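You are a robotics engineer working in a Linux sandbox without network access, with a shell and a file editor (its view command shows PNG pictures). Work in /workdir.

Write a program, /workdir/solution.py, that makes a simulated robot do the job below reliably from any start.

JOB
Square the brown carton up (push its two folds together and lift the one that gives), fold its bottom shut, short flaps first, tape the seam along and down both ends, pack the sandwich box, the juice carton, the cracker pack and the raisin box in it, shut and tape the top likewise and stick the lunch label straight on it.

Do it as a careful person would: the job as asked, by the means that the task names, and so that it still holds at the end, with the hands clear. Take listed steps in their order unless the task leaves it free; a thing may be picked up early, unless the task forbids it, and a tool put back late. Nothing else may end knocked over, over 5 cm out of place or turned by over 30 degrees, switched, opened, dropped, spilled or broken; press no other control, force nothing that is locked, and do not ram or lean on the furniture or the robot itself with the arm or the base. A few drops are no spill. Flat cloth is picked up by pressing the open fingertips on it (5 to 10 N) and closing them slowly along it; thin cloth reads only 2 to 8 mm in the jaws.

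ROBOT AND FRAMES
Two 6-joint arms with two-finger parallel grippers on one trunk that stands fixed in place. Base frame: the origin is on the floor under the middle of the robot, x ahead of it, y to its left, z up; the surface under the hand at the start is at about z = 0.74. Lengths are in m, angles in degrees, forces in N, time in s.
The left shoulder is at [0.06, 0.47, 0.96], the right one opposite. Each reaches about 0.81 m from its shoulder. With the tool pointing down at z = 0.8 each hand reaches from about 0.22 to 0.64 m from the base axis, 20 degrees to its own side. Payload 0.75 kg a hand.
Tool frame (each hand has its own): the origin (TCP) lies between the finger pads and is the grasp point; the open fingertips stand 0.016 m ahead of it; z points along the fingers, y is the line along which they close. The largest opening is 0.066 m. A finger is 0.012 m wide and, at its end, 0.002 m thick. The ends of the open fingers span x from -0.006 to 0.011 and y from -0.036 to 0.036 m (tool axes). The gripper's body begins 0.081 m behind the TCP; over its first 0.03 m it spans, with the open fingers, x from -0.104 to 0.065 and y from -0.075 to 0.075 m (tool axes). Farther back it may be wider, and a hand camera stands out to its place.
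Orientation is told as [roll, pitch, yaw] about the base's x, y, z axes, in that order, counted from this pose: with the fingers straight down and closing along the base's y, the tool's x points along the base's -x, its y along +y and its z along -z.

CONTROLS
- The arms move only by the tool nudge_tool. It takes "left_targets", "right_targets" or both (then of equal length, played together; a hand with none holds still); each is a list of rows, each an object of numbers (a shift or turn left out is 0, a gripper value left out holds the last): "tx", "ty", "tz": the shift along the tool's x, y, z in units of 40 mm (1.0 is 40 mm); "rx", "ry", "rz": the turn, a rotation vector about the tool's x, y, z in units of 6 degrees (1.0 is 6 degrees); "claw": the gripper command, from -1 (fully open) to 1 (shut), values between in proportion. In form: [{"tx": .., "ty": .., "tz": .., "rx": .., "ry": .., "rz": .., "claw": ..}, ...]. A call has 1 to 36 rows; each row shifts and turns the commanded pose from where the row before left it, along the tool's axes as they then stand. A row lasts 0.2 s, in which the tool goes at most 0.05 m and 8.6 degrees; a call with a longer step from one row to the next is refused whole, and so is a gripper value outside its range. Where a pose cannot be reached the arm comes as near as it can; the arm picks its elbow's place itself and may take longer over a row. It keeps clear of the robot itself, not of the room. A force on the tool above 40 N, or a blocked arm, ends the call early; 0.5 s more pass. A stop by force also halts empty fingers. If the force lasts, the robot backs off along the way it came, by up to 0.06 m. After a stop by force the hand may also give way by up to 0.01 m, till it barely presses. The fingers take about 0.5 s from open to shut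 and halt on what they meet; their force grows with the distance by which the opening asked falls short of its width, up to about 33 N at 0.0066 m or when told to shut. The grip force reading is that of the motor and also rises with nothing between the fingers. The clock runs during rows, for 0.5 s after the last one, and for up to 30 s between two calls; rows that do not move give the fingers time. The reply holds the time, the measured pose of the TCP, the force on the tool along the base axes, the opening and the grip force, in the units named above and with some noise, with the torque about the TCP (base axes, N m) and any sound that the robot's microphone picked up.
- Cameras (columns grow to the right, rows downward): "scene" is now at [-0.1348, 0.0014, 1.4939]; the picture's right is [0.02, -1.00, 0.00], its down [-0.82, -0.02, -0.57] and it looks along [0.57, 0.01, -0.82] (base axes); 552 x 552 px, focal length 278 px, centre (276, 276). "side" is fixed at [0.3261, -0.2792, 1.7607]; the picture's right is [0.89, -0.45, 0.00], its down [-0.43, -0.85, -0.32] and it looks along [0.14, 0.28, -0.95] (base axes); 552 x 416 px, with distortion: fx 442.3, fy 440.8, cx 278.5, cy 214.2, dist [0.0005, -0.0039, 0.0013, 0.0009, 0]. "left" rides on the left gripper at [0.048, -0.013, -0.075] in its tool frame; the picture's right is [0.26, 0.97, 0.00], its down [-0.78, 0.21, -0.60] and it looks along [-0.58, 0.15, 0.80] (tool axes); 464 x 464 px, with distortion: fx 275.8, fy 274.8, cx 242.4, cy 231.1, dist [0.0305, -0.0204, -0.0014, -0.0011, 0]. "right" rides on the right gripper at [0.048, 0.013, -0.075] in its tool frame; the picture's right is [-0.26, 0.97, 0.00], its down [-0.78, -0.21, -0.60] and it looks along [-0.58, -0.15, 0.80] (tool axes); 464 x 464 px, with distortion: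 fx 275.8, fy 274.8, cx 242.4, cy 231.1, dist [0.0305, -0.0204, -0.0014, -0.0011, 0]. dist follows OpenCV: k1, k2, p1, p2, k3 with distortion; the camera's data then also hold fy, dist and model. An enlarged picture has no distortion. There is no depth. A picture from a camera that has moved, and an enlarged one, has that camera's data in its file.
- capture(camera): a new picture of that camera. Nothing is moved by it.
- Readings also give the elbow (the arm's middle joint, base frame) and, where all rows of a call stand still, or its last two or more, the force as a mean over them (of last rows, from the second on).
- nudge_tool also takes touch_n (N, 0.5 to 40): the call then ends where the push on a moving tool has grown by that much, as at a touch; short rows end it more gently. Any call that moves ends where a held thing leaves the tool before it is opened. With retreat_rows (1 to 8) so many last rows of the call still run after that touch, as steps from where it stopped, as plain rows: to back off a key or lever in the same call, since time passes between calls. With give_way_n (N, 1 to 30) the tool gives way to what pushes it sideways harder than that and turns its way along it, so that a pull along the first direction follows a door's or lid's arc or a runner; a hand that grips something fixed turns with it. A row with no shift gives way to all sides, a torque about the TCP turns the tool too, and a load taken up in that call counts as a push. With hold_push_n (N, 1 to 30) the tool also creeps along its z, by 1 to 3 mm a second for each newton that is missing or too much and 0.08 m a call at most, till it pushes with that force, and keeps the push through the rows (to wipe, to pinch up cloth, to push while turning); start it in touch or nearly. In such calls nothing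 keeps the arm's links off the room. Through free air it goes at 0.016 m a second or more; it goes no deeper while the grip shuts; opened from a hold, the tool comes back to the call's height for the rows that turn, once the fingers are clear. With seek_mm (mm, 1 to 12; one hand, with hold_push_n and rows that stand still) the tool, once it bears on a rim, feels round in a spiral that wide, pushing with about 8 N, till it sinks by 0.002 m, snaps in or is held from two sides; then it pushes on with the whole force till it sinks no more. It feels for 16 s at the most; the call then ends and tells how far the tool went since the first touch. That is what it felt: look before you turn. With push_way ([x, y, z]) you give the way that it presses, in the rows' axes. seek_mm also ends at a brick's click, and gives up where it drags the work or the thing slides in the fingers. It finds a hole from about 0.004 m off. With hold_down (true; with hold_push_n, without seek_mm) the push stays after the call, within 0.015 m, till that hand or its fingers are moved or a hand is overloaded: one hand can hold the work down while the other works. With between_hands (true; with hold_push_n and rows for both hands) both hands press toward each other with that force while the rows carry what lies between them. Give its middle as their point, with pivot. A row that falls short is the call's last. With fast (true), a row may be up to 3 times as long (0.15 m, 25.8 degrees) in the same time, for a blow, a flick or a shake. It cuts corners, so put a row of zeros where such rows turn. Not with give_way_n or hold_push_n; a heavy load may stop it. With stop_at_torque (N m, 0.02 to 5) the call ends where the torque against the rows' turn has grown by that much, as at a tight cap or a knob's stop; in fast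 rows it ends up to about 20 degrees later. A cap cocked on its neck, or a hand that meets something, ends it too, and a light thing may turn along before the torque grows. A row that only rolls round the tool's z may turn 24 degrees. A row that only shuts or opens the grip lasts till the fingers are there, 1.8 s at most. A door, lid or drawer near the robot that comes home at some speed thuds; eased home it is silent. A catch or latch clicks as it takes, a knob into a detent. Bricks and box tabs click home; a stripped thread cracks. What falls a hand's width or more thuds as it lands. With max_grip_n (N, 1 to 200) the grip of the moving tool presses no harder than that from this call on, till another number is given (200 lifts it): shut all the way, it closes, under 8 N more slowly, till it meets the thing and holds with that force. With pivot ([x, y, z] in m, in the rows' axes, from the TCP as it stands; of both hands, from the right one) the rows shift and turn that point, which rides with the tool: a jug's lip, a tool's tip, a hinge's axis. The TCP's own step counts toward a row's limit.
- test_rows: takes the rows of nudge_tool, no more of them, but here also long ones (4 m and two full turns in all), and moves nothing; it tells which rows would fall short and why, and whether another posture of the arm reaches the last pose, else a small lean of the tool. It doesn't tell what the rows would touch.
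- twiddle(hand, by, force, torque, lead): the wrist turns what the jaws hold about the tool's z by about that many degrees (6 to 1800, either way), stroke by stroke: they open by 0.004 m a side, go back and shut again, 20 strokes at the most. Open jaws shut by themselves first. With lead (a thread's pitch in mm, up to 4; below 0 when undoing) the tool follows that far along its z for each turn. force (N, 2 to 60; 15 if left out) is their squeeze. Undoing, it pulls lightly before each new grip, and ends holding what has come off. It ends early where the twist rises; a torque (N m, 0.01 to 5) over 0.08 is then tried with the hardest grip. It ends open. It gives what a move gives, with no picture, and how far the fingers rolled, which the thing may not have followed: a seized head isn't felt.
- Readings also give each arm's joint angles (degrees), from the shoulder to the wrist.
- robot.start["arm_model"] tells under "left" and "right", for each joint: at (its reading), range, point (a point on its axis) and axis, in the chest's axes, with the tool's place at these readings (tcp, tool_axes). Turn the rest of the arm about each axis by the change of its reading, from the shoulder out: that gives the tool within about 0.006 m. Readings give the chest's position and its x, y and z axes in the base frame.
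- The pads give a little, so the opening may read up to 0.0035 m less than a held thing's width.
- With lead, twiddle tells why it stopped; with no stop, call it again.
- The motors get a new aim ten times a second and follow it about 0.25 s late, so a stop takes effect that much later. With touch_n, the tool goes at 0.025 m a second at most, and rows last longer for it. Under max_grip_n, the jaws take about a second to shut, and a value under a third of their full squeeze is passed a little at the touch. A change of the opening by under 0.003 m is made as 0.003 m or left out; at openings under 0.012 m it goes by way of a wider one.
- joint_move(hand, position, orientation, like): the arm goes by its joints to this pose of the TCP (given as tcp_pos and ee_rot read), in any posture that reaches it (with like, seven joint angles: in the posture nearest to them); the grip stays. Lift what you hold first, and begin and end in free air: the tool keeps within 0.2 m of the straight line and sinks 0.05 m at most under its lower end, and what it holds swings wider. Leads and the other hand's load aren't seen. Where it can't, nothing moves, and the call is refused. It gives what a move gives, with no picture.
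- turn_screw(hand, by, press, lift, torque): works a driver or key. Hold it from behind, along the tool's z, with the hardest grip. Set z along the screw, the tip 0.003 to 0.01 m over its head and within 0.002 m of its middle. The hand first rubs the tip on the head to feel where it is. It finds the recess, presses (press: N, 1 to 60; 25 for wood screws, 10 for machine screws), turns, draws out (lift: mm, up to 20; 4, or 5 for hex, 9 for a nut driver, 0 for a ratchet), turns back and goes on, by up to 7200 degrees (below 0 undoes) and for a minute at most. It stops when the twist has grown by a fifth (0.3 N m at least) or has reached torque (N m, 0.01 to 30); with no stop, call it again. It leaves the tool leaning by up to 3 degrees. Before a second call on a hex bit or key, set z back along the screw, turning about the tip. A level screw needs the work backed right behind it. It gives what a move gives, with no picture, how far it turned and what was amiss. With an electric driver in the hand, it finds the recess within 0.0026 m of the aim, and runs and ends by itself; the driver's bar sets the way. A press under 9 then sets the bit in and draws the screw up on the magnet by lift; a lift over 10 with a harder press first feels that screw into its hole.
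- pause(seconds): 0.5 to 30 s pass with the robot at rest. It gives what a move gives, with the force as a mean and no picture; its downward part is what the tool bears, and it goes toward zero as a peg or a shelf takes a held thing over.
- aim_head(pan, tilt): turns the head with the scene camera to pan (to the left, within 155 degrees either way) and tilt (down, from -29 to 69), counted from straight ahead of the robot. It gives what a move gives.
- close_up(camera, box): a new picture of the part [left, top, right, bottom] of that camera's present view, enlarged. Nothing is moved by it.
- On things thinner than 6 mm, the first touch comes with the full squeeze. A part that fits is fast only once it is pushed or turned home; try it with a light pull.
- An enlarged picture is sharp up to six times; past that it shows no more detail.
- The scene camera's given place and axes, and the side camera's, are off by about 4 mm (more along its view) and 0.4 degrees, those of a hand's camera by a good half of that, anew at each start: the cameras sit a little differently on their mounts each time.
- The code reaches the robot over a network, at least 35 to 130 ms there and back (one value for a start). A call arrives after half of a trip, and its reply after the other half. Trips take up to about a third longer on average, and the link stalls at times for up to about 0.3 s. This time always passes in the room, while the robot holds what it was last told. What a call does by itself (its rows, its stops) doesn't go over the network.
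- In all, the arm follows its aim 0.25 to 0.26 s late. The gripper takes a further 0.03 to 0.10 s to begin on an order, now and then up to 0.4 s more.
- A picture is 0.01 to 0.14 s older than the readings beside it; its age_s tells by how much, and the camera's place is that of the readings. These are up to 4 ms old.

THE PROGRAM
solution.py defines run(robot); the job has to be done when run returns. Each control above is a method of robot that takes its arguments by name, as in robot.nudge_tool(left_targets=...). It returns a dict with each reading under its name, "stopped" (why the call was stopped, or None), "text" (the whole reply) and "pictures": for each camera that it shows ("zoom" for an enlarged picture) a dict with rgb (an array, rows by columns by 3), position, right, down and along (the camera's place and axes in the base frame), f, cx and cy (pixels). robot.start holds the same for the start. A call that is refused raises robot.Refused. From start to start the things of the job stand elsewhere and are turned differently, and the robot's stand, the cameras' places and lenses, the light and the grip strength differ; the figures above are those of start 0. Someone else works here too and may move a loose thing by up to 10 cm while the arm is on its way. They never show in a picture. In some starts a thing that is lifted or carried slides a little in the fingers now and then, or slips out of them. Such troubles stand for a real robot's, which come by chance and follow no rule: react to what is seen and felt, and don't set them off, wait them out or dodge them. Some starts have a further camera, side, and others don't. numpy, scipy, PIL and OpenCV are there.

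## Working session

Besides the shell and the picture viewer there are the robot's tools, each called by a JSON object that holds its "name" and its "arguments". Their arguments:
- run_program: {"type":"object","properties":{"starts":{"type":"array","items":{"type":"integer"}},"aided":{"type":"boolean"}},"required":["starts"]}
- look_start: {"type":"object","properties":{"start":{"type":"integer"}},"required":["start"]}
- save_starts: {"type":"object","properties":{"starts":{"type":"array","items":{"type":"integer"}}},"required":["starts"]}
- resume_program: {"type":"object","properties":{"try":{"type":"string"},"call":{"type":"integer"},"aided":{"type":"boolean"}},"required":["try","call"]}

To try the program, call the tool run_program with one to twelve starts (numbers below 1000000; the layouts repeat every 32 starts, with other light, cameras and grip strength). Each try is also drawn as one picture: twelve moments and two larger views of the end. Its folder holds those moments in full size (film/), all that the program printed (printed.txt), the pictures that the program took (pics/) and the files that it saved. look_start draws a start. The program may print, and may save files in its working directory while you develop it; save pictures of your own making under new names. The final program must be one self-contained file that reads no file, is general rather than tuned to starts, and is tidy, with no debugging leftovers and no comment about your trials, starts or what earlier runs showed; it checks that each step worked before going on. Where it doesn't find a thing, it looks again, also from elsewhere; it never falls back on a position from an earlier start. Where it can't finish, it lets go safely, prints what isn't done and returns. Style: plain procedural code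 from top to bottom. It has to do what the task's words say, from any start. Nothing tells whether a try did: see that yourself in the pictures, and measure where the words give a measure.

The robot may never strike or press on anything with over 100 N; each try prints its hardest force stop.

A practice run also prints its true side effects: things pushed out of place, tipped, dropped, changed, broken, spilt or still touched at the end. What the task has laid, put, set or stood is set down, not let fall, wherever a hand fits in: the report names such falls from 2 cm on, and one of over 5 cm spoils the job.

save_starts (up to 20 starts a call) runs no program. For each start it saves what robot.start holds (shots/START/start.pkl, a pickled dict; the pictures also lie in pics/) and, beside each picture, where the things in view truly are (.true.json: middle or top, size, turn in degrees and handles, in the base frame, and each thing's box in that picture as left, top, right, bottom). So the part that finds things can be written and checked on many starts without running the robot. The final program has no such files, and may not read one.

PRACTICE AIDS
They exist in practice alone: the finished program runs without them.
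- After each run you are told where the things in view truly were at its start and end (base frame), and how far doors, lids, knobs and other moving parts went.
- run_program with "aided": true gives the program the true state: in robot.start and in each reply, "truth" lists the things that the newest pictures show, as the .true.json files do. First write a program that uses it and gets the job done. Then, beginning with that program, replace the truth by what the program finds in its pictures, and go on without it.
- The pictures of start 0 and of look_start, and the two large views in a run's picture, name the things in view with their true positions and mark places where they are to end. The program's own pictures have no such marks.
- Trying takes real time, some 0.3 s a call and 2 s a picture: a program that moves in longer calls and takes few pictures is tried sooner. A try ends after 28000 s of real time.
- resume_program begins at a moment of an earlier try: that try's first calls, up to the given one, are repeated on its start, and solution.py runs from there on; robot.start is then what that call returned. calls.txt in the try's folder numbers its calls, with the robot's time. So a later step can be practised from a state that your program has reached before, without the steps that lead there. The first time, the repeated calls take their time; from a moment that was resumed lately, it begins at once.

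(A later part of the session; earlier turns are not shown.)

```bash
cd /workdir && ls && cat src/00_base.py
```

```text
__pycache__
cal1.pkl
cal1.py
cal2.py
cal3.py
cal4.py
ck
ck_a.pkl
defl.py
dev.py
dry.py
exp.py
exp_flaps.py
exp_head.py
exp_long.py
exp_pinch.py
exp_tape.py
give.py
give2.py
gripview.py
kin.py
lay.py
lg.sh
lib0.py
lib1.py
mk.sh
mont.py
off.py
pics
pk.py
plans.py
rec.py
runs
shots
solution.py
src
start0
v
vis0.py
zz.sh
"""Square up, tape, pack, shut and label a lunch carton with two arms."""
import cv2
import numpy as np
from scipy.ndimage import map_coordinates
from scipy.spatial.transform import Rotation

X, Y, Z = np.eye(3)
TABLE = 0.74
HANDS = ("left", "right")
SIDE = {"left": -1, "right": 1}
S = {}  # what the program knows: readings, commands, calibration


class Trouble(Exception):
    """A step cannot be done."""


# ---------------------------------------------------------------- geometry

def sind(a):
    return np.sin(np.radians(a))


def cosd(a):
    return np.cos(np.radians(a))


def atand(y, x):
    return np.degrees(np.arctan2(y, x))


def wrap(a, period=360):
    return (a + period / 2) % period - period / 2


def norm(v):
    return float(np.linalg.norm(v))


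def unit(v):
    return np.asarray(v, float) / norm(v)


def vec(*v):
    return np.array(v, float)


def rx(a):
    c, s = cosd(a), sind(a)
    return np.array([[1, 0, 0], [0, c, -s], [0, s, c]])


def ry(a):
    c, s = cosd(a), sind(a)
    return np.array([[c, 0, s], [0, 1, 0], [-s, 0, c]])


def rz(a):
    c, s = cosd(a), sind(a)
    return np.array([[c, -s, 0], [s, c, 0], [0, 0, 1]])


def turn(rotvec):
    return Rotation.from_rotvec(rotvec, degrees=True).as_matrix()


def rotvec(R):
    return Rotation.from_matrix(R).as_rotvec(degrees=True)


def heading(azimuth, tilt=90):
    """A direction at this azimuth, tilted this far from straight down."""
    return vec(cosd(azimuth) * sind(tilt), sind(azimuth) * sind(tilt), -cosd(tilt))


def axes(z, x=None, y=None):
    """Tool axes with the fingers along z, and x or y as near as can be to the given one."""
    z = unit(z)
    if y is not None:
        x = np.cross(y, z)
    x = unit(x - z * np.dot(x, z))
    return np.column_stack([x, np.cross(z, x), z])


def tip_at(point, R):
    """The tool pose that has the fingertips at this point."""
    return point - 0.016 * R[:, 2], R


def blend(a, b, t):
    return a[0] + (b[0] - a[0]) * t, a[1] @ turn(rotvec(a[1].T @ b[1]) * t)


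def compose(a, b):
    return a[0] + a[1] @ b[0], a[1] @ b[1]


def inverse(a):
    return -a[1].T @ a[0], a[1].T


def shifted(pose, by):
    return pose[0] + by, pose[1]


# -------------------------------------------------------------- kinematics

DOWN = np.diag([-1.0, 1.0, -1.0])
Q_LOW = vec(-175, -104, 2, -175, -105, -175)
Q_HIGH = vec(175, 70, 178, 175, 126, 175)
UPPER_ARM = vec(0.05955, 0, 0.3)
FOREARM, HAND = 0.3, 0.1997
SAG = vec(0, 0.11, 0.09, 0.5, 0.2, 0.5)  # degrees per N m of the arm's own weight
GIVE = vec(0.76, 0.22, 0.24, 0.65, 0.2, 5.5)  # degrees per N m from outside
FRICTION = vec(0.08, 0.66, 0.4, 0.14, 0.18, 0.12)  # degrees by which a moving joint trails


def shoulder(hand):
    return vec(0.06, -0.47 * SIDE[hand], 0.96)


def bearing(hand, point):
    d = point - shoulder(hand)
    return atand(d[1], d[0])


def links(hand, q):
    """The joints' axes and places, and the tool's pose."""
    s = SIDE[hand]
    waist = rz(s * q[0])
    upper = waist @ ry(q[1])
    fore = upper @ ry(q[2])
    fork = fore @ rz(s * q[3])
    R = fork @ ry(q[4]) @ rz(s * q[5])
    top = shoulder(hand)
    elbow = top + upper @ UPPER_ARM
    wrist = elbow + FOREARM * fore[:, 2]
    axis = np.array([s * Z, waist[:, 1], waist[:, 1], s * fore[:, 2], fork[:, 1], s * R[:, 2]])
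    return axis, np.array([top, top, elbow, wrist, wrist, wrist]), (wrist + HAND * R[:, 2], R)


def forward(hand, q):
    return links(hand, q)[2]


def arm_angles(hand, wrist):
    """The first three joint angles that put the wrist here, or as near as the arm reaches."""
    d, upper = wrist - shoulder(hand), norm(UPPER_ARM)
    c = np.clip((d @ d - upper ** 2 - FOREARM ** 2) / (2 * upper * FOREARM), -1, 1)
    bend, crook = np.degrees(np.arccos(c)), atand(UPPER_ARM[0], UPPER_ARM[2])
    lift = atand(np.hypot(d[0], d[1]), d[2]) - atand(FOREARM * sind(bend), upper + FOREARM * c) - crook
    return vec(SIDE[hand] * atand(d[1], d[0]), lift, bend + crook)


def postures(hand, pose, margin=0.0):
    """The sets of joint angles that reach this pose."""
    s, wrist = SIDE[hand], pose[0] - HAND * pose[1][:, 2]
    if norm(wrist - shoulder(hand)) > norm(UPPER_ARM) + FOREARM:
        return []
    arm = arm_angles(hand, wrist)
    M = (rz(s * arm[0]) @ ry(arm[1] + arm[2])).T @ pose[1]
    pitch = np.degrees(np.arccos(np.clip(M[2, 2], -1, 1)))
    both = [vec(*arm, s * atand(f * M[1, 2], f * M[0, 2]), f * pitch, s * atand(f * M[2, 1], -f * M[2, 0])) for f in (1, -1)]
    return [q for q in both if np.all(q > Q_LOW + margin) and np.all(q < Q_HIGH - margin)]


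def nearest_posture(hand, pose, like):
    found = postures(hand, pose)
    if not found:
        raise Trouble(f"the {hand} hand cannot reach {np.round(pose[0], 3)}")
    return min(found, key=lambda q: np.abs(q - like).sum())


def ease(hand, poses):
    """The posture from which the arm best follows these poses, and how many degrees it has to spare."""
    best = (None, -90)
    for first in postures(hand, poses[0]):
        way = [first]
        for pose in poses[1:]:
            way += sorted(postures(hand, pose), key=lambda q: np.abs(q - way[-1]).sum())[:1]
        if len(way) == len(poses):
            way = np.array(way)
            jump = np.abs(np.diff(way, axis=0)).max(initial=0)
            spare = min((way - Q_LOW).min(), (Q_HIGH - way).min(), np.abs(way[:, 4]).min() - 10, way[:, 2].min() - 20, 70 - jump)
            best = max(best, (first, min(spare, 25) - np.abs(way[:, [3, 5]]).mean() / 20), key=lambda b: b[1])
    return best


def droop(hand, q):
    """How far the joints give way under the arm's weight and its load."""
    axis, at, (p, R) = links(hand, q)
    top, elbow, wrist = at[1], at[2], at[3]
    masses = [(1, 0.8, top + 0.75 * (elbow - top)), (2, 1.11, elbow + 0.49 * (wrist - elbow)),
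              (4, 0.53, wrist + 0.058 * R[:, 2]), (5, 0.59, wrist + R @ vec(-0.024, 0, 0.112))]
    torque = np.zeros(6)
    for last, mass, centre in masses:
        torque[:last + 1] += (np.cross(centre - at, -9.81 * mass * Z) * axis).sum(1)[:last + 1]
    mass, centre = S["load"][hand]
    outside = np.cross(p + R @ centre - at, -9.81 * mass * Z) - np.cross(p + R @ S["point"][hand] - at, S["push"][hand])
    return SAG * torque + GIVE * (outside * axis).sum(1)


# ------------------------------------------------------------------ motion

def call(name, **arguments):
    reply = getattr(S["robot"], name)(**arguments)
    if "left_tcp_pos" in reply:
        S["reading"] = reply
    return reply


def read_joints(hand):
    return np.delete(S["reading"][hand + "_joint angles"], 2)


def read_pose(hand):
    r = S["reading"]
    return np.array(r[hand + "_tcp_pos"]), Rotation.from_euler("xyz", r[hand + "_ee_rot"], degrees=True).as_matrix() @ DOWN


def corrected(hand, q, pose, offset):
    """A pose as read, put right by the offsets of the joints."""
    return compose(compose(forward(hand, q + offset), inverse(forward(hand, q))), pose)


def pose_of(hand):
    """Where the tool truly is."""
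    return corrected(hand, read_joints(hand), read_pose(hand), S["offset"][hand])


def aim_of(hand):
    """Where the tool was last meant to be."""
    return forward(hand, S["aim"][hand])


def width_of(hand):
    return S["reading"][hand + "_gripper_width"]


def force_on(hand):
    return np.array(S["reading"][hand + "_ft_force"])


def begin(robot):
    S.update(robot=robot, reading=robot.start, aim={}, sent={}, lean={}, load={}, offset={}, mount={}, trim={},
             push={}, point={}, order={}, lost={}, things={}, held={}, head=np.zeros(6), view=None)
    for hand in HANDS:
        S["offset"][hand], S["mount"][hand], S["trim"][hand] = np.zeros(6), np.zeros(6), np.zeros(6)
        S["load"][hand], S["point"][hand] = (0.0, np.zeros(3)), 0.016 * Z
        take_stock(hand)


def take_stock(hand):
    """Start afresh from where the arm has come to rest."""
    S["aim"][hand] = read_joints(hand) + S["offset"][hand]
    S["sent"][hand], S["lean"][hand], S["push"][hand] = read_pose(hand), np.zeros(6), np.zeros(3)
    S["order"][hand], S["lost"][hand] = read_joints(hand), True


def command_for(hand, q):
    """The joint command that brings the arm truly to q, against sag and friction."""
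    order = q - S["offset"][hand] - droop(hand, q) + S["trim"][hand]
    S["lean"][hand] = np.clip(S["lean"][hand] + (order - S["order"][hand]) / 0.15, -1, 1)
    S["aim"][hand], S["order"][hand] = q, order
    return np.clip(order + FRICTION * S["lean"][hand], Q_LOW + 0.2, Q_HIGH - 0.2)


def swing(hand, q):
    """Go by the joints; this also tells the arm its command anew after a stop."""
    order = command_for(hand, q)
    p, R = forward(hand, order)
    angles = Rotation.from_matrix(R @ DOWN).as_euler("xyz", degrees=True)
    reply = call("joint_move", hand=hand, position=p.tolist(), orientation=angles.tolist(),
                 like=np.insert(order, 2, 0).tolist())
    S["sent"][hand], S["lost"][hand] = (p, R), False
    if reply["stopped"]:
        raise stop(reply["stopped"])


def stop(why):
    for hand in HANDS:
        take_stock(hand)
    return Trouble("a hand was stopped: " + why[:90])


def wake(hand):
    if S["lost"][hand]:
        swing(hand, S["aim"][hand])


def row_count(a, b, speed, spin):
    return int(np.ceil(max(norm(b[0] - a[0]) / speed, norm(rotvec(a[1].T @ b[1])) / spin) / 0.2 - 1e-6))


def move(left=None, right=None, speed=0.12, spin=32, rest=0, grip=None, push=None, least=1, **options):
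    """Take one hand or both through these poses on straight lines, pushing with the given forces."""
    ways = {h: [w] if isinstance(w, tuple) else list(w) for h, w in zip(HANDS, (left, right)) if w is not None}
    for h in ways:
        wake(h)
    steps = {h: [] for h in ways}
    last = {h: aim_of(h) for h in ways}
    for goals in zip(*ways.values()):
        n = max([least] + [row_count(last[h], g, speed, spin) for h, g in zip(ways, goals)])
        for h, g in zip(ways, goals):
            steps[h] += [blend(last[h], g, (k + 1) / n) for k in range(n)]
            last[h] = g
    joints, orders = {}, {}
    for h in ways:
        joints[h] = [S["aim"][h]]
        for pose in steps[h]:
            joints[h].append(nearest_posture(h, pose, joints[h][-1]))
    for h in ways:
        orders[h] = []
        pushes = np.linspace(S["push"][h], (push or {}).get(h, S["push"][h]), len(joints[h]))
        for q, S["push"][h] in zip(joints[h][1:], pushes[1:]):
            orders[h].append(forward(h, command_for(h, q)))
        orders[h] += orders[h][-1:] * rest
    play(orders, grip or {}, options)


def play(orders, grip, options):
    lines = {h: [S["sent"][h]] for h in orders}
    for goals in zip(*orders.values()):
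        n = max([1] + [row_count(lines[h][-1], g, 0.24, 42) for h, g in zip(orders, goals)])
        for h, g in zip(orders, goals):
            lines[h] += [blend(lines[h][-1], g, (k + 1) / n) for k in range(n)]
    total = len(next(iter(lines.values()))) - 1
    for first in range(0, total, 36):
        parts = {h: line[first:first + 37] for h, line in lines.items()}
        targets = {h + "_targets": [as_row(a, b, grip.get(h)) for a, b in zip(part, part[1:])] for h, part in parts.items()}
        reply = call("nudge_tool", **targets, **options)
        if reply["stopped"] or "out of reach" in reply["text"]:
            raise stop(reply["stopped"] or "out of reach")
        for h, part in parts.items():
            S["sent"][h] = part[-1]


def as_row(a, b, opening):
    step = np.r_[a[1].T @ (b[0] - a[0]) / 0.04, rotvec(a[1].T @ b[1]) / 6]
    row = dict(zip(("tx", "ty", "tz", "rx", "ry", "rz"), step.tolist()))
    if opening is not None:
        row["claw"] = float(np.clip(1 - 2 * opening / 0.066, -1, 1))
    return row


def go(hand, way, grip=None, push=None, **options):
    move(**{hand: way}, grip=None if grip is None else {hand: grip}, push=None if push is None else {hand: push}, **options)


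def step(hand, by, **options):
    go(hand, shifted(aim_of(hand), by), **options)


def jaws(hand, opening, rows=3, **options):
    """Open or shut the fingers to this width; returns the width they have come to."""
    call("nudge_tool", **{hand + "_targets": [as_row(S["sent"][hand], S["sent"][hand], opening)] * rows}, **options)
    return width_of(hand)



# ------------------------------------------------------ ways through free air

CORNERS = np.array([[i, j, k] for i in (0, 1) for j in (0, 1) for k in (0, 1)], float)
GRIPPER = np.array([(x, s * y, z) for s in (-1, 1) for x, y, z in (
    (0, 0, 16), (0, 36, 16), (20, 50, -35), (-20, 50, -35), (20, 76, -74), (-20, 76, -74), (20, 76, -98), (-20, 76, -98),
    (20, 38, -80), (65, 24, -70), (65, 24, -90), (-60, 22, -110), (-104, 22, -96), (-113, 22, -120), (35, 35, -150),
    (-35, 35, -150), (35, 35, -205), (-35, 35, -205))]) / 1000
FURNITURE = [((vec(0, 0, TABLE - 1), np.eye(3)), vec(2, 2, 1))]
BODY = [((vec(-0.81, 0, -0.165), np.eye(3)), vec(1, 2, 1))] + [((vec(0.06, y, 0.83), np.eye(3)), vec(0.11, 0.09, 0.085)) for y in (-0.47, 0.47)]
HOME = {h: vec(0.22, -0.42 * SIDE[h], 1.24) for h in HANDS}  # a place for the wrist that is clear of everything


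def placed(pose, points):
    return pose[0] + points @ pose[1].T


def gap_to(points, boxes):
    """The least distance of the points from these boxes, each given by its pose and half sides."""
    least = 1.0
    for (p, R), half in boxes:
        out = np.abs((points - p) @ R) - half
        least = min(least, (np.linalg.norm(np.maximum(out, 0), axis=1) + np.minimum(out.max(1), 0)).min())
    return least


def clearance(hand, q):
    _, at, pose = links(hand, q)
    forearm = np.linspace(at[2], at[3], 5) - 0.035 * Z
    points = np.vstack([placed(pose, GRIPPER), placed(pose, S["held"].get(hand, GRIPPER[:1])), forearm])
    return gap_to(points, FURNITURE + BODY + list(S["things"].values()))


def wrist_of(hand, q):
    return links(hand, q)[1][3]


def leg(hand, a, b):
    """Postures on the way from a to b, the wrist on a straight line and its joints turning evenly."""
    first, last = wrist_of(hand, a), wrist_of(hand, b)
    count = int(max(np.abs(b - a).max() / 7, norm(last - first) / 0.035)) + 1
    return [np.r_[arm_angles(hand, first + (last - first) * t), (a + (b - a) * t)[3:]] for t in np.arange(1, count + 1) / count]


def route(hand, start, end):
    """The shortest chain of legs that keeps clear of the things, by way of raised postures where needed."""
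    stops = [start, end]
    for q in (start, end):
        out = [wrist_of(hand, q) - shoulder(hand) + up * Z for up in (0.06, 0.12, 0.2)]
        wrists = [shoulder(hand) + d * min(1, 0.53 / norm(d)) for d in out] + [HOME[hand]]
        stops += [np.r_[arm_angles(hand, w), q[3:]] for w in wrists]
    gaps = [clearance(hand, q) for q in stops]
    queue, done = [(0, 0, [])], set()
    while True:
        queue.sort(key=lambda entry: entry[0])
        cost, at, legs = queue.pop(0)
        if at == 1:
            return legs
        if at in done:
            continue
        done.add(at)
        for to in set(range(len(stops))) - done:
            way = leg(hand, stops[at], stops[to])
            need = min(0.03, gaps[at] - 0.003 if at == 0 else 1, gaps[to] - 0.003 if to == 1 else 1)
            lack = max(0, need - min(clearance(hand, q) for q in way))
            queue.append((cost + len(way) + 2 + 10000 * lack, to, legs + way))


def travel(hand, end, grip=None):
    """Go through free air to this posture; the wrist is flipped only at home."""
    wake(hand)
    start = S["aim"][hand]
    S["push"][hand] = np.zeros(3)
    if start[4] * end[4] < 0:
        home = arm_angles(hand, HOME[hand])
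        travel(hand, np.r_[home, start[3:]], grip)
        start = np.r_[home, end[3:]]
        swing(hand, start)
    play({hand: [forward(hand, command_for(hand, q)) for q in route(hand, start, end)]}, {hand: grip}, {})


def approach(hand, poses, grip=None):
    """Travel to the first of these poses, in the posture from which the arm best follows the rest."""
    q, spare = ease(hand, poses)
    if q is None:
        raise Trouble(f"the {hand} hand cannot reach {np.round(poses[-1][0], 3)}")
    travel(hand, q, grip)


def park(*hands, grip=None):
    for hand in hands:
        travel(hand, np.r_[arm_angles(hand, HOME[hand]), 0, 100, 0], grip)
```

```bash
cd /workdir && cat src/10_vision.py src/20_flat.py
```

```text
# ----------------------------------------------------------------- cameras

LENS = vec(0.048, 0, -0.075)  # about where a hand's camera sits in its tool frame


def project(cam, points):
    d = np.asarray(points, float) - cam["position"]
    depth = np.maximum(d @ cam["along"], 0.01)
    x, y = d @ cam["right"] / depth, d @ cam["down"] / depth
    if cam.get("dist") is not None:
        k1, k2, p1, p2, _ = cam["dist"]
        r = np.minimum(x * x + y * y, 1.5)
        gain = 1 + k1 * r + k2 * r * r
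        x, y = x * gain + 2 * p1 * x * y + p2 * (r + 2 * x * x), y * gain + p1 * (r + 2 * y * y) + 2 * p2 * x * y
    return np.stack([cam["cx"] + cam["f"] * x, cam["cy"] + cam.get("fy", cam["f"]) * y], -1)


def ray(cam, pixels):
    pixels = np.asarray(pixels, float)
    x = x0 = (pixels[..., 0] - cam["cx"]) / cam["f"]
    y = y0 = (pixels[..., 1] - cam["cy"]) / cam.get("fy", cam["f"])
    if cam.get("dist") is not None:
        k1, k2, p1, p2, _ = cam["dist"]
        for _ in range(3):
            r = x * x + y * y
            gain = 1 + k1 * r + k2 * r * r
            x, y = (x0 - 2 * p1 * x * y - p2 * (r + 2 * x * x)) / gain, (y0 - p1 * (r + 2 * y * y) - 2 * p2 * x * y) / gain
    return np.multiply.outer(x, cam["right"]) + np.multiply.outer(y, cam["down"]) + cam["along"]


def on_level(cam, pixels, z):
    d = ray(cam, pixels)
    return cam["position"] + d * ((z - cam["position"][2]) / d[..., 2])[..., None]


def carried(cam, by):
    """The camera, moved by a rigid motion."""
    turned = {k: by[1] @ cam[k] for k in ("right", "down", "along")}
    return dict(cam, position=by[0] + by[1] @ cam["position"], **turned)


def remounted(cam, error):
    """The camera, shifted and turned in its own axes."""
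    A = np.column_stack([cam["right"], cam["down"], cam["along"]])
    R = turn(A @ error[3:])
    return carried(cam, (cam["position"] - R @ cam["position"] + A @ error[:3], R))


def hand_camera(raw, offset, mount):
    hand, q = raw["hand"], raw["joints"]
    return remounted(carried(raw, compose(forward(hand, q + offset), inverse(forward(hand, q)))), mount)


def raw_hand_picture(hand):
    picture = call("capture", camera=hand)["pictures"][hand]
    return dict(picture, hand=hand, joints=read_joints(hand))


def hand_picture(hand):
    return hand_camera(raw_hand_picture(hand), S["offset"][hand], S["mount"][hand])


def aim_head(pan, tilt):
    call("aim_head", pan=pan, tilt=tilt)
    S["view"] = call("capture", camera="scene")["pictures"]["scene"]


def raw_head_picture(point, radius):
    view = S["view"]
    half = int(np.clip(radius * view["f"] / ((point - view["position"]) @ view["along"]), 20, 270))
    u, v = np.clip(project(view, point), half, np.array(view["rgb"].shape[1::-1]) - half).astype(int).tolist()
    return call("close_up", camera="scene", box=[u - half, v - half, u + half, v + half])["pictures"]["zoom"]


def head_picture(point, radius):
    """An enlarged picture from the head of what lies round this point."""
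    return remounted(raw_head_picture(point, radius), S["head"])


def shades(cam):
    """Per pixel: how far red outweighs blue, how far it outweighs green, and the brightness."""
    if "shades" not in cam:
        f = cv2.GaussianBlur(cam["rgb"].astype(np.float32), (0, 0), 0.7)
        total = f.sum(2) + 12
        cam["shades"] = (f[..., 0] - f[..., 2]) / total, (f[..., 0] - f[..., 1]) / total, total / 3
    return cam["shades"]


def slab(origin, a, b, c):
    return origin + CORNERS @ np.array([a, b, c])


def cover(cam, solids):
    """The pixels that these convex solids take up."""
    mask = np.zeros(cam["rgb"].shape[:2], np.uint8)
    for solid in solids:
        hull = cv2.convexHull(np.clip(np.round((project(cam, solid) - 0.5) * 8), -3e4, 3e4).astype(np.int32))
        cv2.fillConvexPoly(mask, hull, 1, shift=3)
    return mask > 0


def grown(mask, by):
    kernel = cv2.getStructuringElement(cv2.MORPH_ELLIPSE, (2 * abs(by) + 1,) * 2)
    return (cv2.dilate if by > 0 else cv2.erode)(mask.astype(np.uint8), kernel) > 0


def outline(cam, solids, spacing=5):
    """Points on the outline of the solids: a function that gives them in space, their pixels and their normals."""
    height, width = cam["rgb"].shape[:2]
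    sides, owner, share, normals = [], [], [], []
    for k, corners in enumerate(project(cam, solids)):
        hull = cv2.convexHull(corners.astype(np.float32), returnPoints=False).ravel()
        a = corners[hull]
        d = np.roll(a, -1, 0) - a
        length = np.linalg.norm(d, axis=1) + 1e-9
        n = np.c_[d[:, 1], -d[:, 0]] / length[:, None]
        n *= np.sign(((a - corners.mean(0)) * n).sum(1))[:, None]
        sides.append((n, (a * n).sum(1)))
        for i, count in enumerate((np.minimum(length, 600) / spacing).astype(int)):
            owner += [(k, hull[i], hull[(i + 1) % len(hull)])] * count
            share += [(j + 0.5) / count for j in range(count)]
            normals += [n[i]] * count
    owner, share, normals = np.array(owner, int).reshape(-1, 3), np.array(share)[:, None], np.array(normals).reshape(-1, 2)

    def in_space(s):
        return s[owner[:, 0], owner[:, 1]] * (1 - share) + s[owner[:, 0], owner[:, 2]] * share

    pixels = project(cam, in_space(solids))
    keep = (pixels.min(1) > 3) & (pixels[:, 0] < width - 3) & (pixels[:, 1] < height - 3)
    for k, (n, reach) in enumerate(sides):
        keep &= (((pixels + 0.4 * normals) @ n.T - reach).max(1) > 0) | (owner[:, 0] == k)
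    owner, share = owner[keep], share[keep]
    return in_space, pixels[keep], normals[keep]


def edge_offsets(inside, usable, pixels, normals, reach):
    """How far along each normal `inside` turns negative, and whether it does so within reach."""
    s = np.arange(-reach - 3, reach + 3.01, 0.5)
    at = pixels[:, None] + normals[:, None] * s[None, :, None] - 0.5
    at = [at[..., 1], at[..., 0]]
    v = map_coordinates(inside, at, order=1, mode="nearest")
    ok = map_coordinates(usable.astype(np.float32), at, order=1) > 0.9
    here, there = v[:, 6:-7], v[:, 7:-6]
    edge = (here > 0) & (there <= 0) & (v[:, :-13] > 0) & (v[:, 13:] < 0) & ok[:, :-13] & ok[:, 13:] & ok[:, 6:-7]
    offset = s[6:-7] + 0.5 * here / np.maximum(here - there, 1e-6)
    best = np.arange(len(v)), np.where(edge, np.abs(offset), 1e3).argmin(1)
    return offset[best], edge[best]


def fit_outlines(views, start, spread, reaches, mean=None):
    """Adjust numbers till model outlines lie on the edges seen.

    A view is (model, inside, usable, numbers): model(x) gives a camera and solids and depends on x[numbers].
    Returns the numbers and, per view, the share and the count of outline points that found their edge.
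    """
    x, spread = np.array(start, float), np.array(spread, float)
    mean = x.copy() if mean is None else mean
    for reach in reaches:
        blocks = []
        for model, inside, usable, numbers in views:
            in_space, pixels, normals = outline(*model(x))
            offset, found = edge_offsets(inside, usable, pixels, normals, reach)
            slopes = np.zeros((len(pixels), len(x)))
            for i in numbers:
                cam, solids = model(x + np.eye(len(x))[i] * spread[i] / 100)
                slopes[:, i] = ((project(cam, in_space(solids)) - pixels) * normals).sum(1) * 100
            blocks.append((slopes[found], offset[found], usable[pixels[:, 1].astype(int), pixels[:, 0].astype(int)].sum()))
        J, r, d = np.vstack([b[0] for b in blocks]), np.concatenate([b[1] for b in blocks]), np.zeros(len(x))
        for _ in range(8):
            w = 1 / (1 + ((r - J @ d) / max(0.8, reach / 6)) ** 2) ** 2 / 9
            d = np.linalg.solve(J.T @ (J * w[:, None]) + np.eye(len(x)), J.T @ (w * r) - (x - mean) / spread)
        x += d * spread
    hits = np.array([(np.abs(offset - slopes @ d) < 1.8).sum() for slopes, offset, _ in blocks])
    return x, hits / np.maximum([b[2] for b in blocks], 1), hits


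def card_colour(cam, solids):
    """`inside` and `usable` for brown card, from the colours on and round the solids."""
    warm, red, light = shades(cam)
    body = cover(cam, solids)
    on = body & (light > 0.45 * np.percentile(light, 85))
    if on.sum() < 50:
        return np.full(warm.shape, -1, np.float32), np.zeros(warm.shape, bool)
    level = np.median(light[on])
    around = grown(body, 30) & ~body & (light > 0.9 * level)
    plain = np.percentile(warm[around], 30) if around.any() else 0.03
    card = max(np.median(warm[on]), plain + 0.05)
    return warm - (card + plain) / 2, (light > 0.4 * level) & (red < np.median(red[on]) + 0.09)


def plan_view(cam, centre, half, z, scale):
    """The picture redrawn from above for things at height z, and the place of each of its pixels."""
    dy, dx = np.meshgrid(np.arange(half[1], -half[1], -scale), np.arange(half[0], -half[0], -scale))
    places = np.dstack([centre[0] + dx, centre[1] + dy, np.full_like(dx, z)])
    at = (project(cam, places) - 0.5).astype(np.float32)
    return {"rgb": cv2.remap(cam["rgb"], at[..., 0], at[..., 1], cv2.INTER_LINEAR)}, places


def blobs(mask, least):
    count, labels, stats, _ = cv2.connectedComponentsWithStats(mask.astype(np.uint8), connectivity=4)
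    order = sorted(range(1, count), key=lambda k: -stats[k, cv2.CC_STAT_AREA])
    return [labels == k for k in order if stats[k, cv2.CC_STAT_AREA] >= least]


def bounding_box(points):
    """Middle, long side, short side and the long side's direction of the least rectangle round these places."""
    (x, y), (a, b), angle = cv2.minAreaRect((points[:, :2] * 1000).astype(np.float32))
    return vec(x, y, 0) / 1000, max(a, b) / 1000, min(a, b) / 1000, angle if a >= b else angle + 90


# ------------------------------------------- the flat carton and calibration

LONG, SHORT, HIGH, FLAP, CARD = 0.21, 0.15, 0.101, 0.077, 0.004
UPRIGHT = vec(0, 0, 90, 0, 90, 0)  # a posture with the forearm unrolled


def flat_solids(x, y, yaw):
    """The flat carton round its middle; yaw is the direction from its left fold to its right one."""
    short, long, solids = vec(SHORT, 0, 0.0052), vec(LONG, 0, 0), []
    for start, along, half in ((vec(-0.18, 0, 0), long, 0.1275), (vec(0.03, 0, 0), short, 0.1235),
                               (vec(-0.18, 0, CARD), short, 0.1235), (vec(-0.03, 0, 0.0092), long, 0.1275)):
        solids.append(slab(start - HIGH / 2 * Y, along, HIGH * Y, CARD * Z))
        solids.append(slab(start + 0.003 * X - half * Y, along - 0.006 * X, 2 * half * Y, CARD * Z))
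    return np.array(solids) @ rz(yaw).T + vec(x, y, TABLE)


def rough_flat_carton(cam):
    """The flat carton as the largest even brown rectangle on the table."""
    plan, places = plan_view(cam, vec(0.42, -0.03), (0.32, 0.42), TABLE + 0.01, 0.003)
    warm, red, light = shades(plan)
    bright = light > 0.75 * np.percentile(light, 90)
    table = np.percentile(warm[bright], 25)
    best = None
    for step_up in (0.04, 0.07, 0.1):
        brown = (warm > table + step_up) & (red < 0.72 * warm + 0.02) & (light > 0.5 * np.percentile(light, 90))
        brown = grown(grown(grown(brown, 2), -14), 12)
        for blob in blobs(brown, 3000)[:2]:
            middle, a, b, angle = bounding_box(places[blob])
            miss = abs(a - 0.357) + abs(b - 0.252)
            if best is None or miss < best[0]:
                best = miss, vec(middle[0], middle[1], wrap(angle + 90, 180) - 90)
    return best[1] if best and best[0] < 0.14 else None


def find_flat_carton():
    for _ in range(3):
        raw = raw_head_picture(vec(0.42, -0.03, TABLE), 0.36)
        cam = remounted(raw, S["head"])
        guess = rough_flat_carton(cam)
        if guess is not None:
            view = (lambda x: (cam, flat_solids(*x)), *card_colour(cam, flat_solids(*guess)), range(3))
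            x, share, _ = fit_outlines([view], guess, (0.03, 0.03, 10), (30, 20, 10, 5, 3))
            if share[0] > 0.3:
                return x, raw
        park(*HANDS)
    raise Trouble("the flat carton is not to be seen")


def calibration_poses(hand, middle):
    """Well-spread postures of the wrist from which the hand's camera has the whole carton in view."""
    s = SIDE[hand]
    sight = vec(-0.44, -0.19 * s, 0.88)
    options = []
    for azimuth in range(-180, 180, 30):
        for tilt in (15, 35, 50):
            way = heading(bearing(hand, middle) + azimuth, tilt)
            for roll in range(0, 360, 45):
                R = axes(way, x=Z + 0.01 * X) @ rz(roll) @ axes(sight, x=X).T
                pose = (middle - 0.4 * way - R @ LENS, R)
                if 0.2 < pose[0][0] < 0.5 and pose[0][2] > 0.92 and s * pose[0][1] < 0.1 and R[2, 2] < 0.1:
                    options += [(q, pose) for q in postures(hand, pose, 8) if abs(q[3]) < 100 and abs(q[4]) > 20 and q[2] > 40]
    chosen = []
    for wish in ((0, 80, 0), (70, 60, 90), (-20, 60, 140), (-70, 50, -30), (0, 45, -120), (40, -45, 60)):
        chosen.append(min(options, key=lambda o: norm((o[0][3:] - wish) * (1, 1.3, 0.6))))
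    return chosen


def calibrate():
    """Find the offsets of the joints and of the cameras by looking at the flat carton with all of them."""
    park(*HANDS)
    aim_head(0, 50)
    flat, raw = find_flat_carton()
    shots = {}
    for hand in HANDS + HANDS:
        if hand in shots:
            continue
        pictures = []
        for q, pose in calibration_poses(hand, vec(flat[0], flat[1], TABLE)):
            travel(hand, q)
            pictures.append(raw_hand_picture(hand))
        park(hand)
        before, (flat, raw) = flat, find_flat_carton()
        if norm((flat - before) * (1, 1, 0.003)) < 0.004:
            shots[hand] = (flat, raw, pictures)
    if len(shots) < 2:
        raise Trouble("the carton does not lie still")
    solve_calibration(shots)


def solve_calibration(shots):
    spread = np.r_[[0.004] * 3, [0.4] * 3, np.tile(np.r_[0.02, 0.02, 3, 1, 0.5, 0.5, 3, 1.5, 3, [0.0023] * 3, [0.25] * 3], 2)]
    start, views = np.zeros(36), []
    for k, (hand, (flat, raw, pictures)) in zip((6, 21), shots.items()):
        start[k:k + 3] = flat
        solids = flat_solids(*flat)
        views.append((lambda x, k=k, raw=raw: (remounted(raw, x[:6]), flat_solids(*x[k:k + 3])),
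                      *card_colour(raw, solids), [*range(6), *range(k, k + 3)]))
        for p in pictures:
            views.append((lambda x, k=k, p=p: (hand_camera(p, x[k + 3:k + 9], x[k + 9:k + 15]), flat_solids(*x[k:k + 3])),
                          *card_colour(p, solids), range(k, k + 15)))
    x, share, _ = fit_outlines(views, start, spread, (40, 30, 18, 10, 5, 3, 3))
    if np.median(share) < 0.5:
        raise Trouble("the cameras do not agree about the carton")
    S["head"] = x[:6]
    for k, hand in zip((6, 21), shots):
        S["offset"][hand], S["mount"][hand] = x[k + 3:k + 9], x[k + 9:k + 15]
        S["aim"][hand] = S["aim"][hand] + S["offset"][hand]
    note("calibrated", x[:6], x[6:21], x[21:], share)
```

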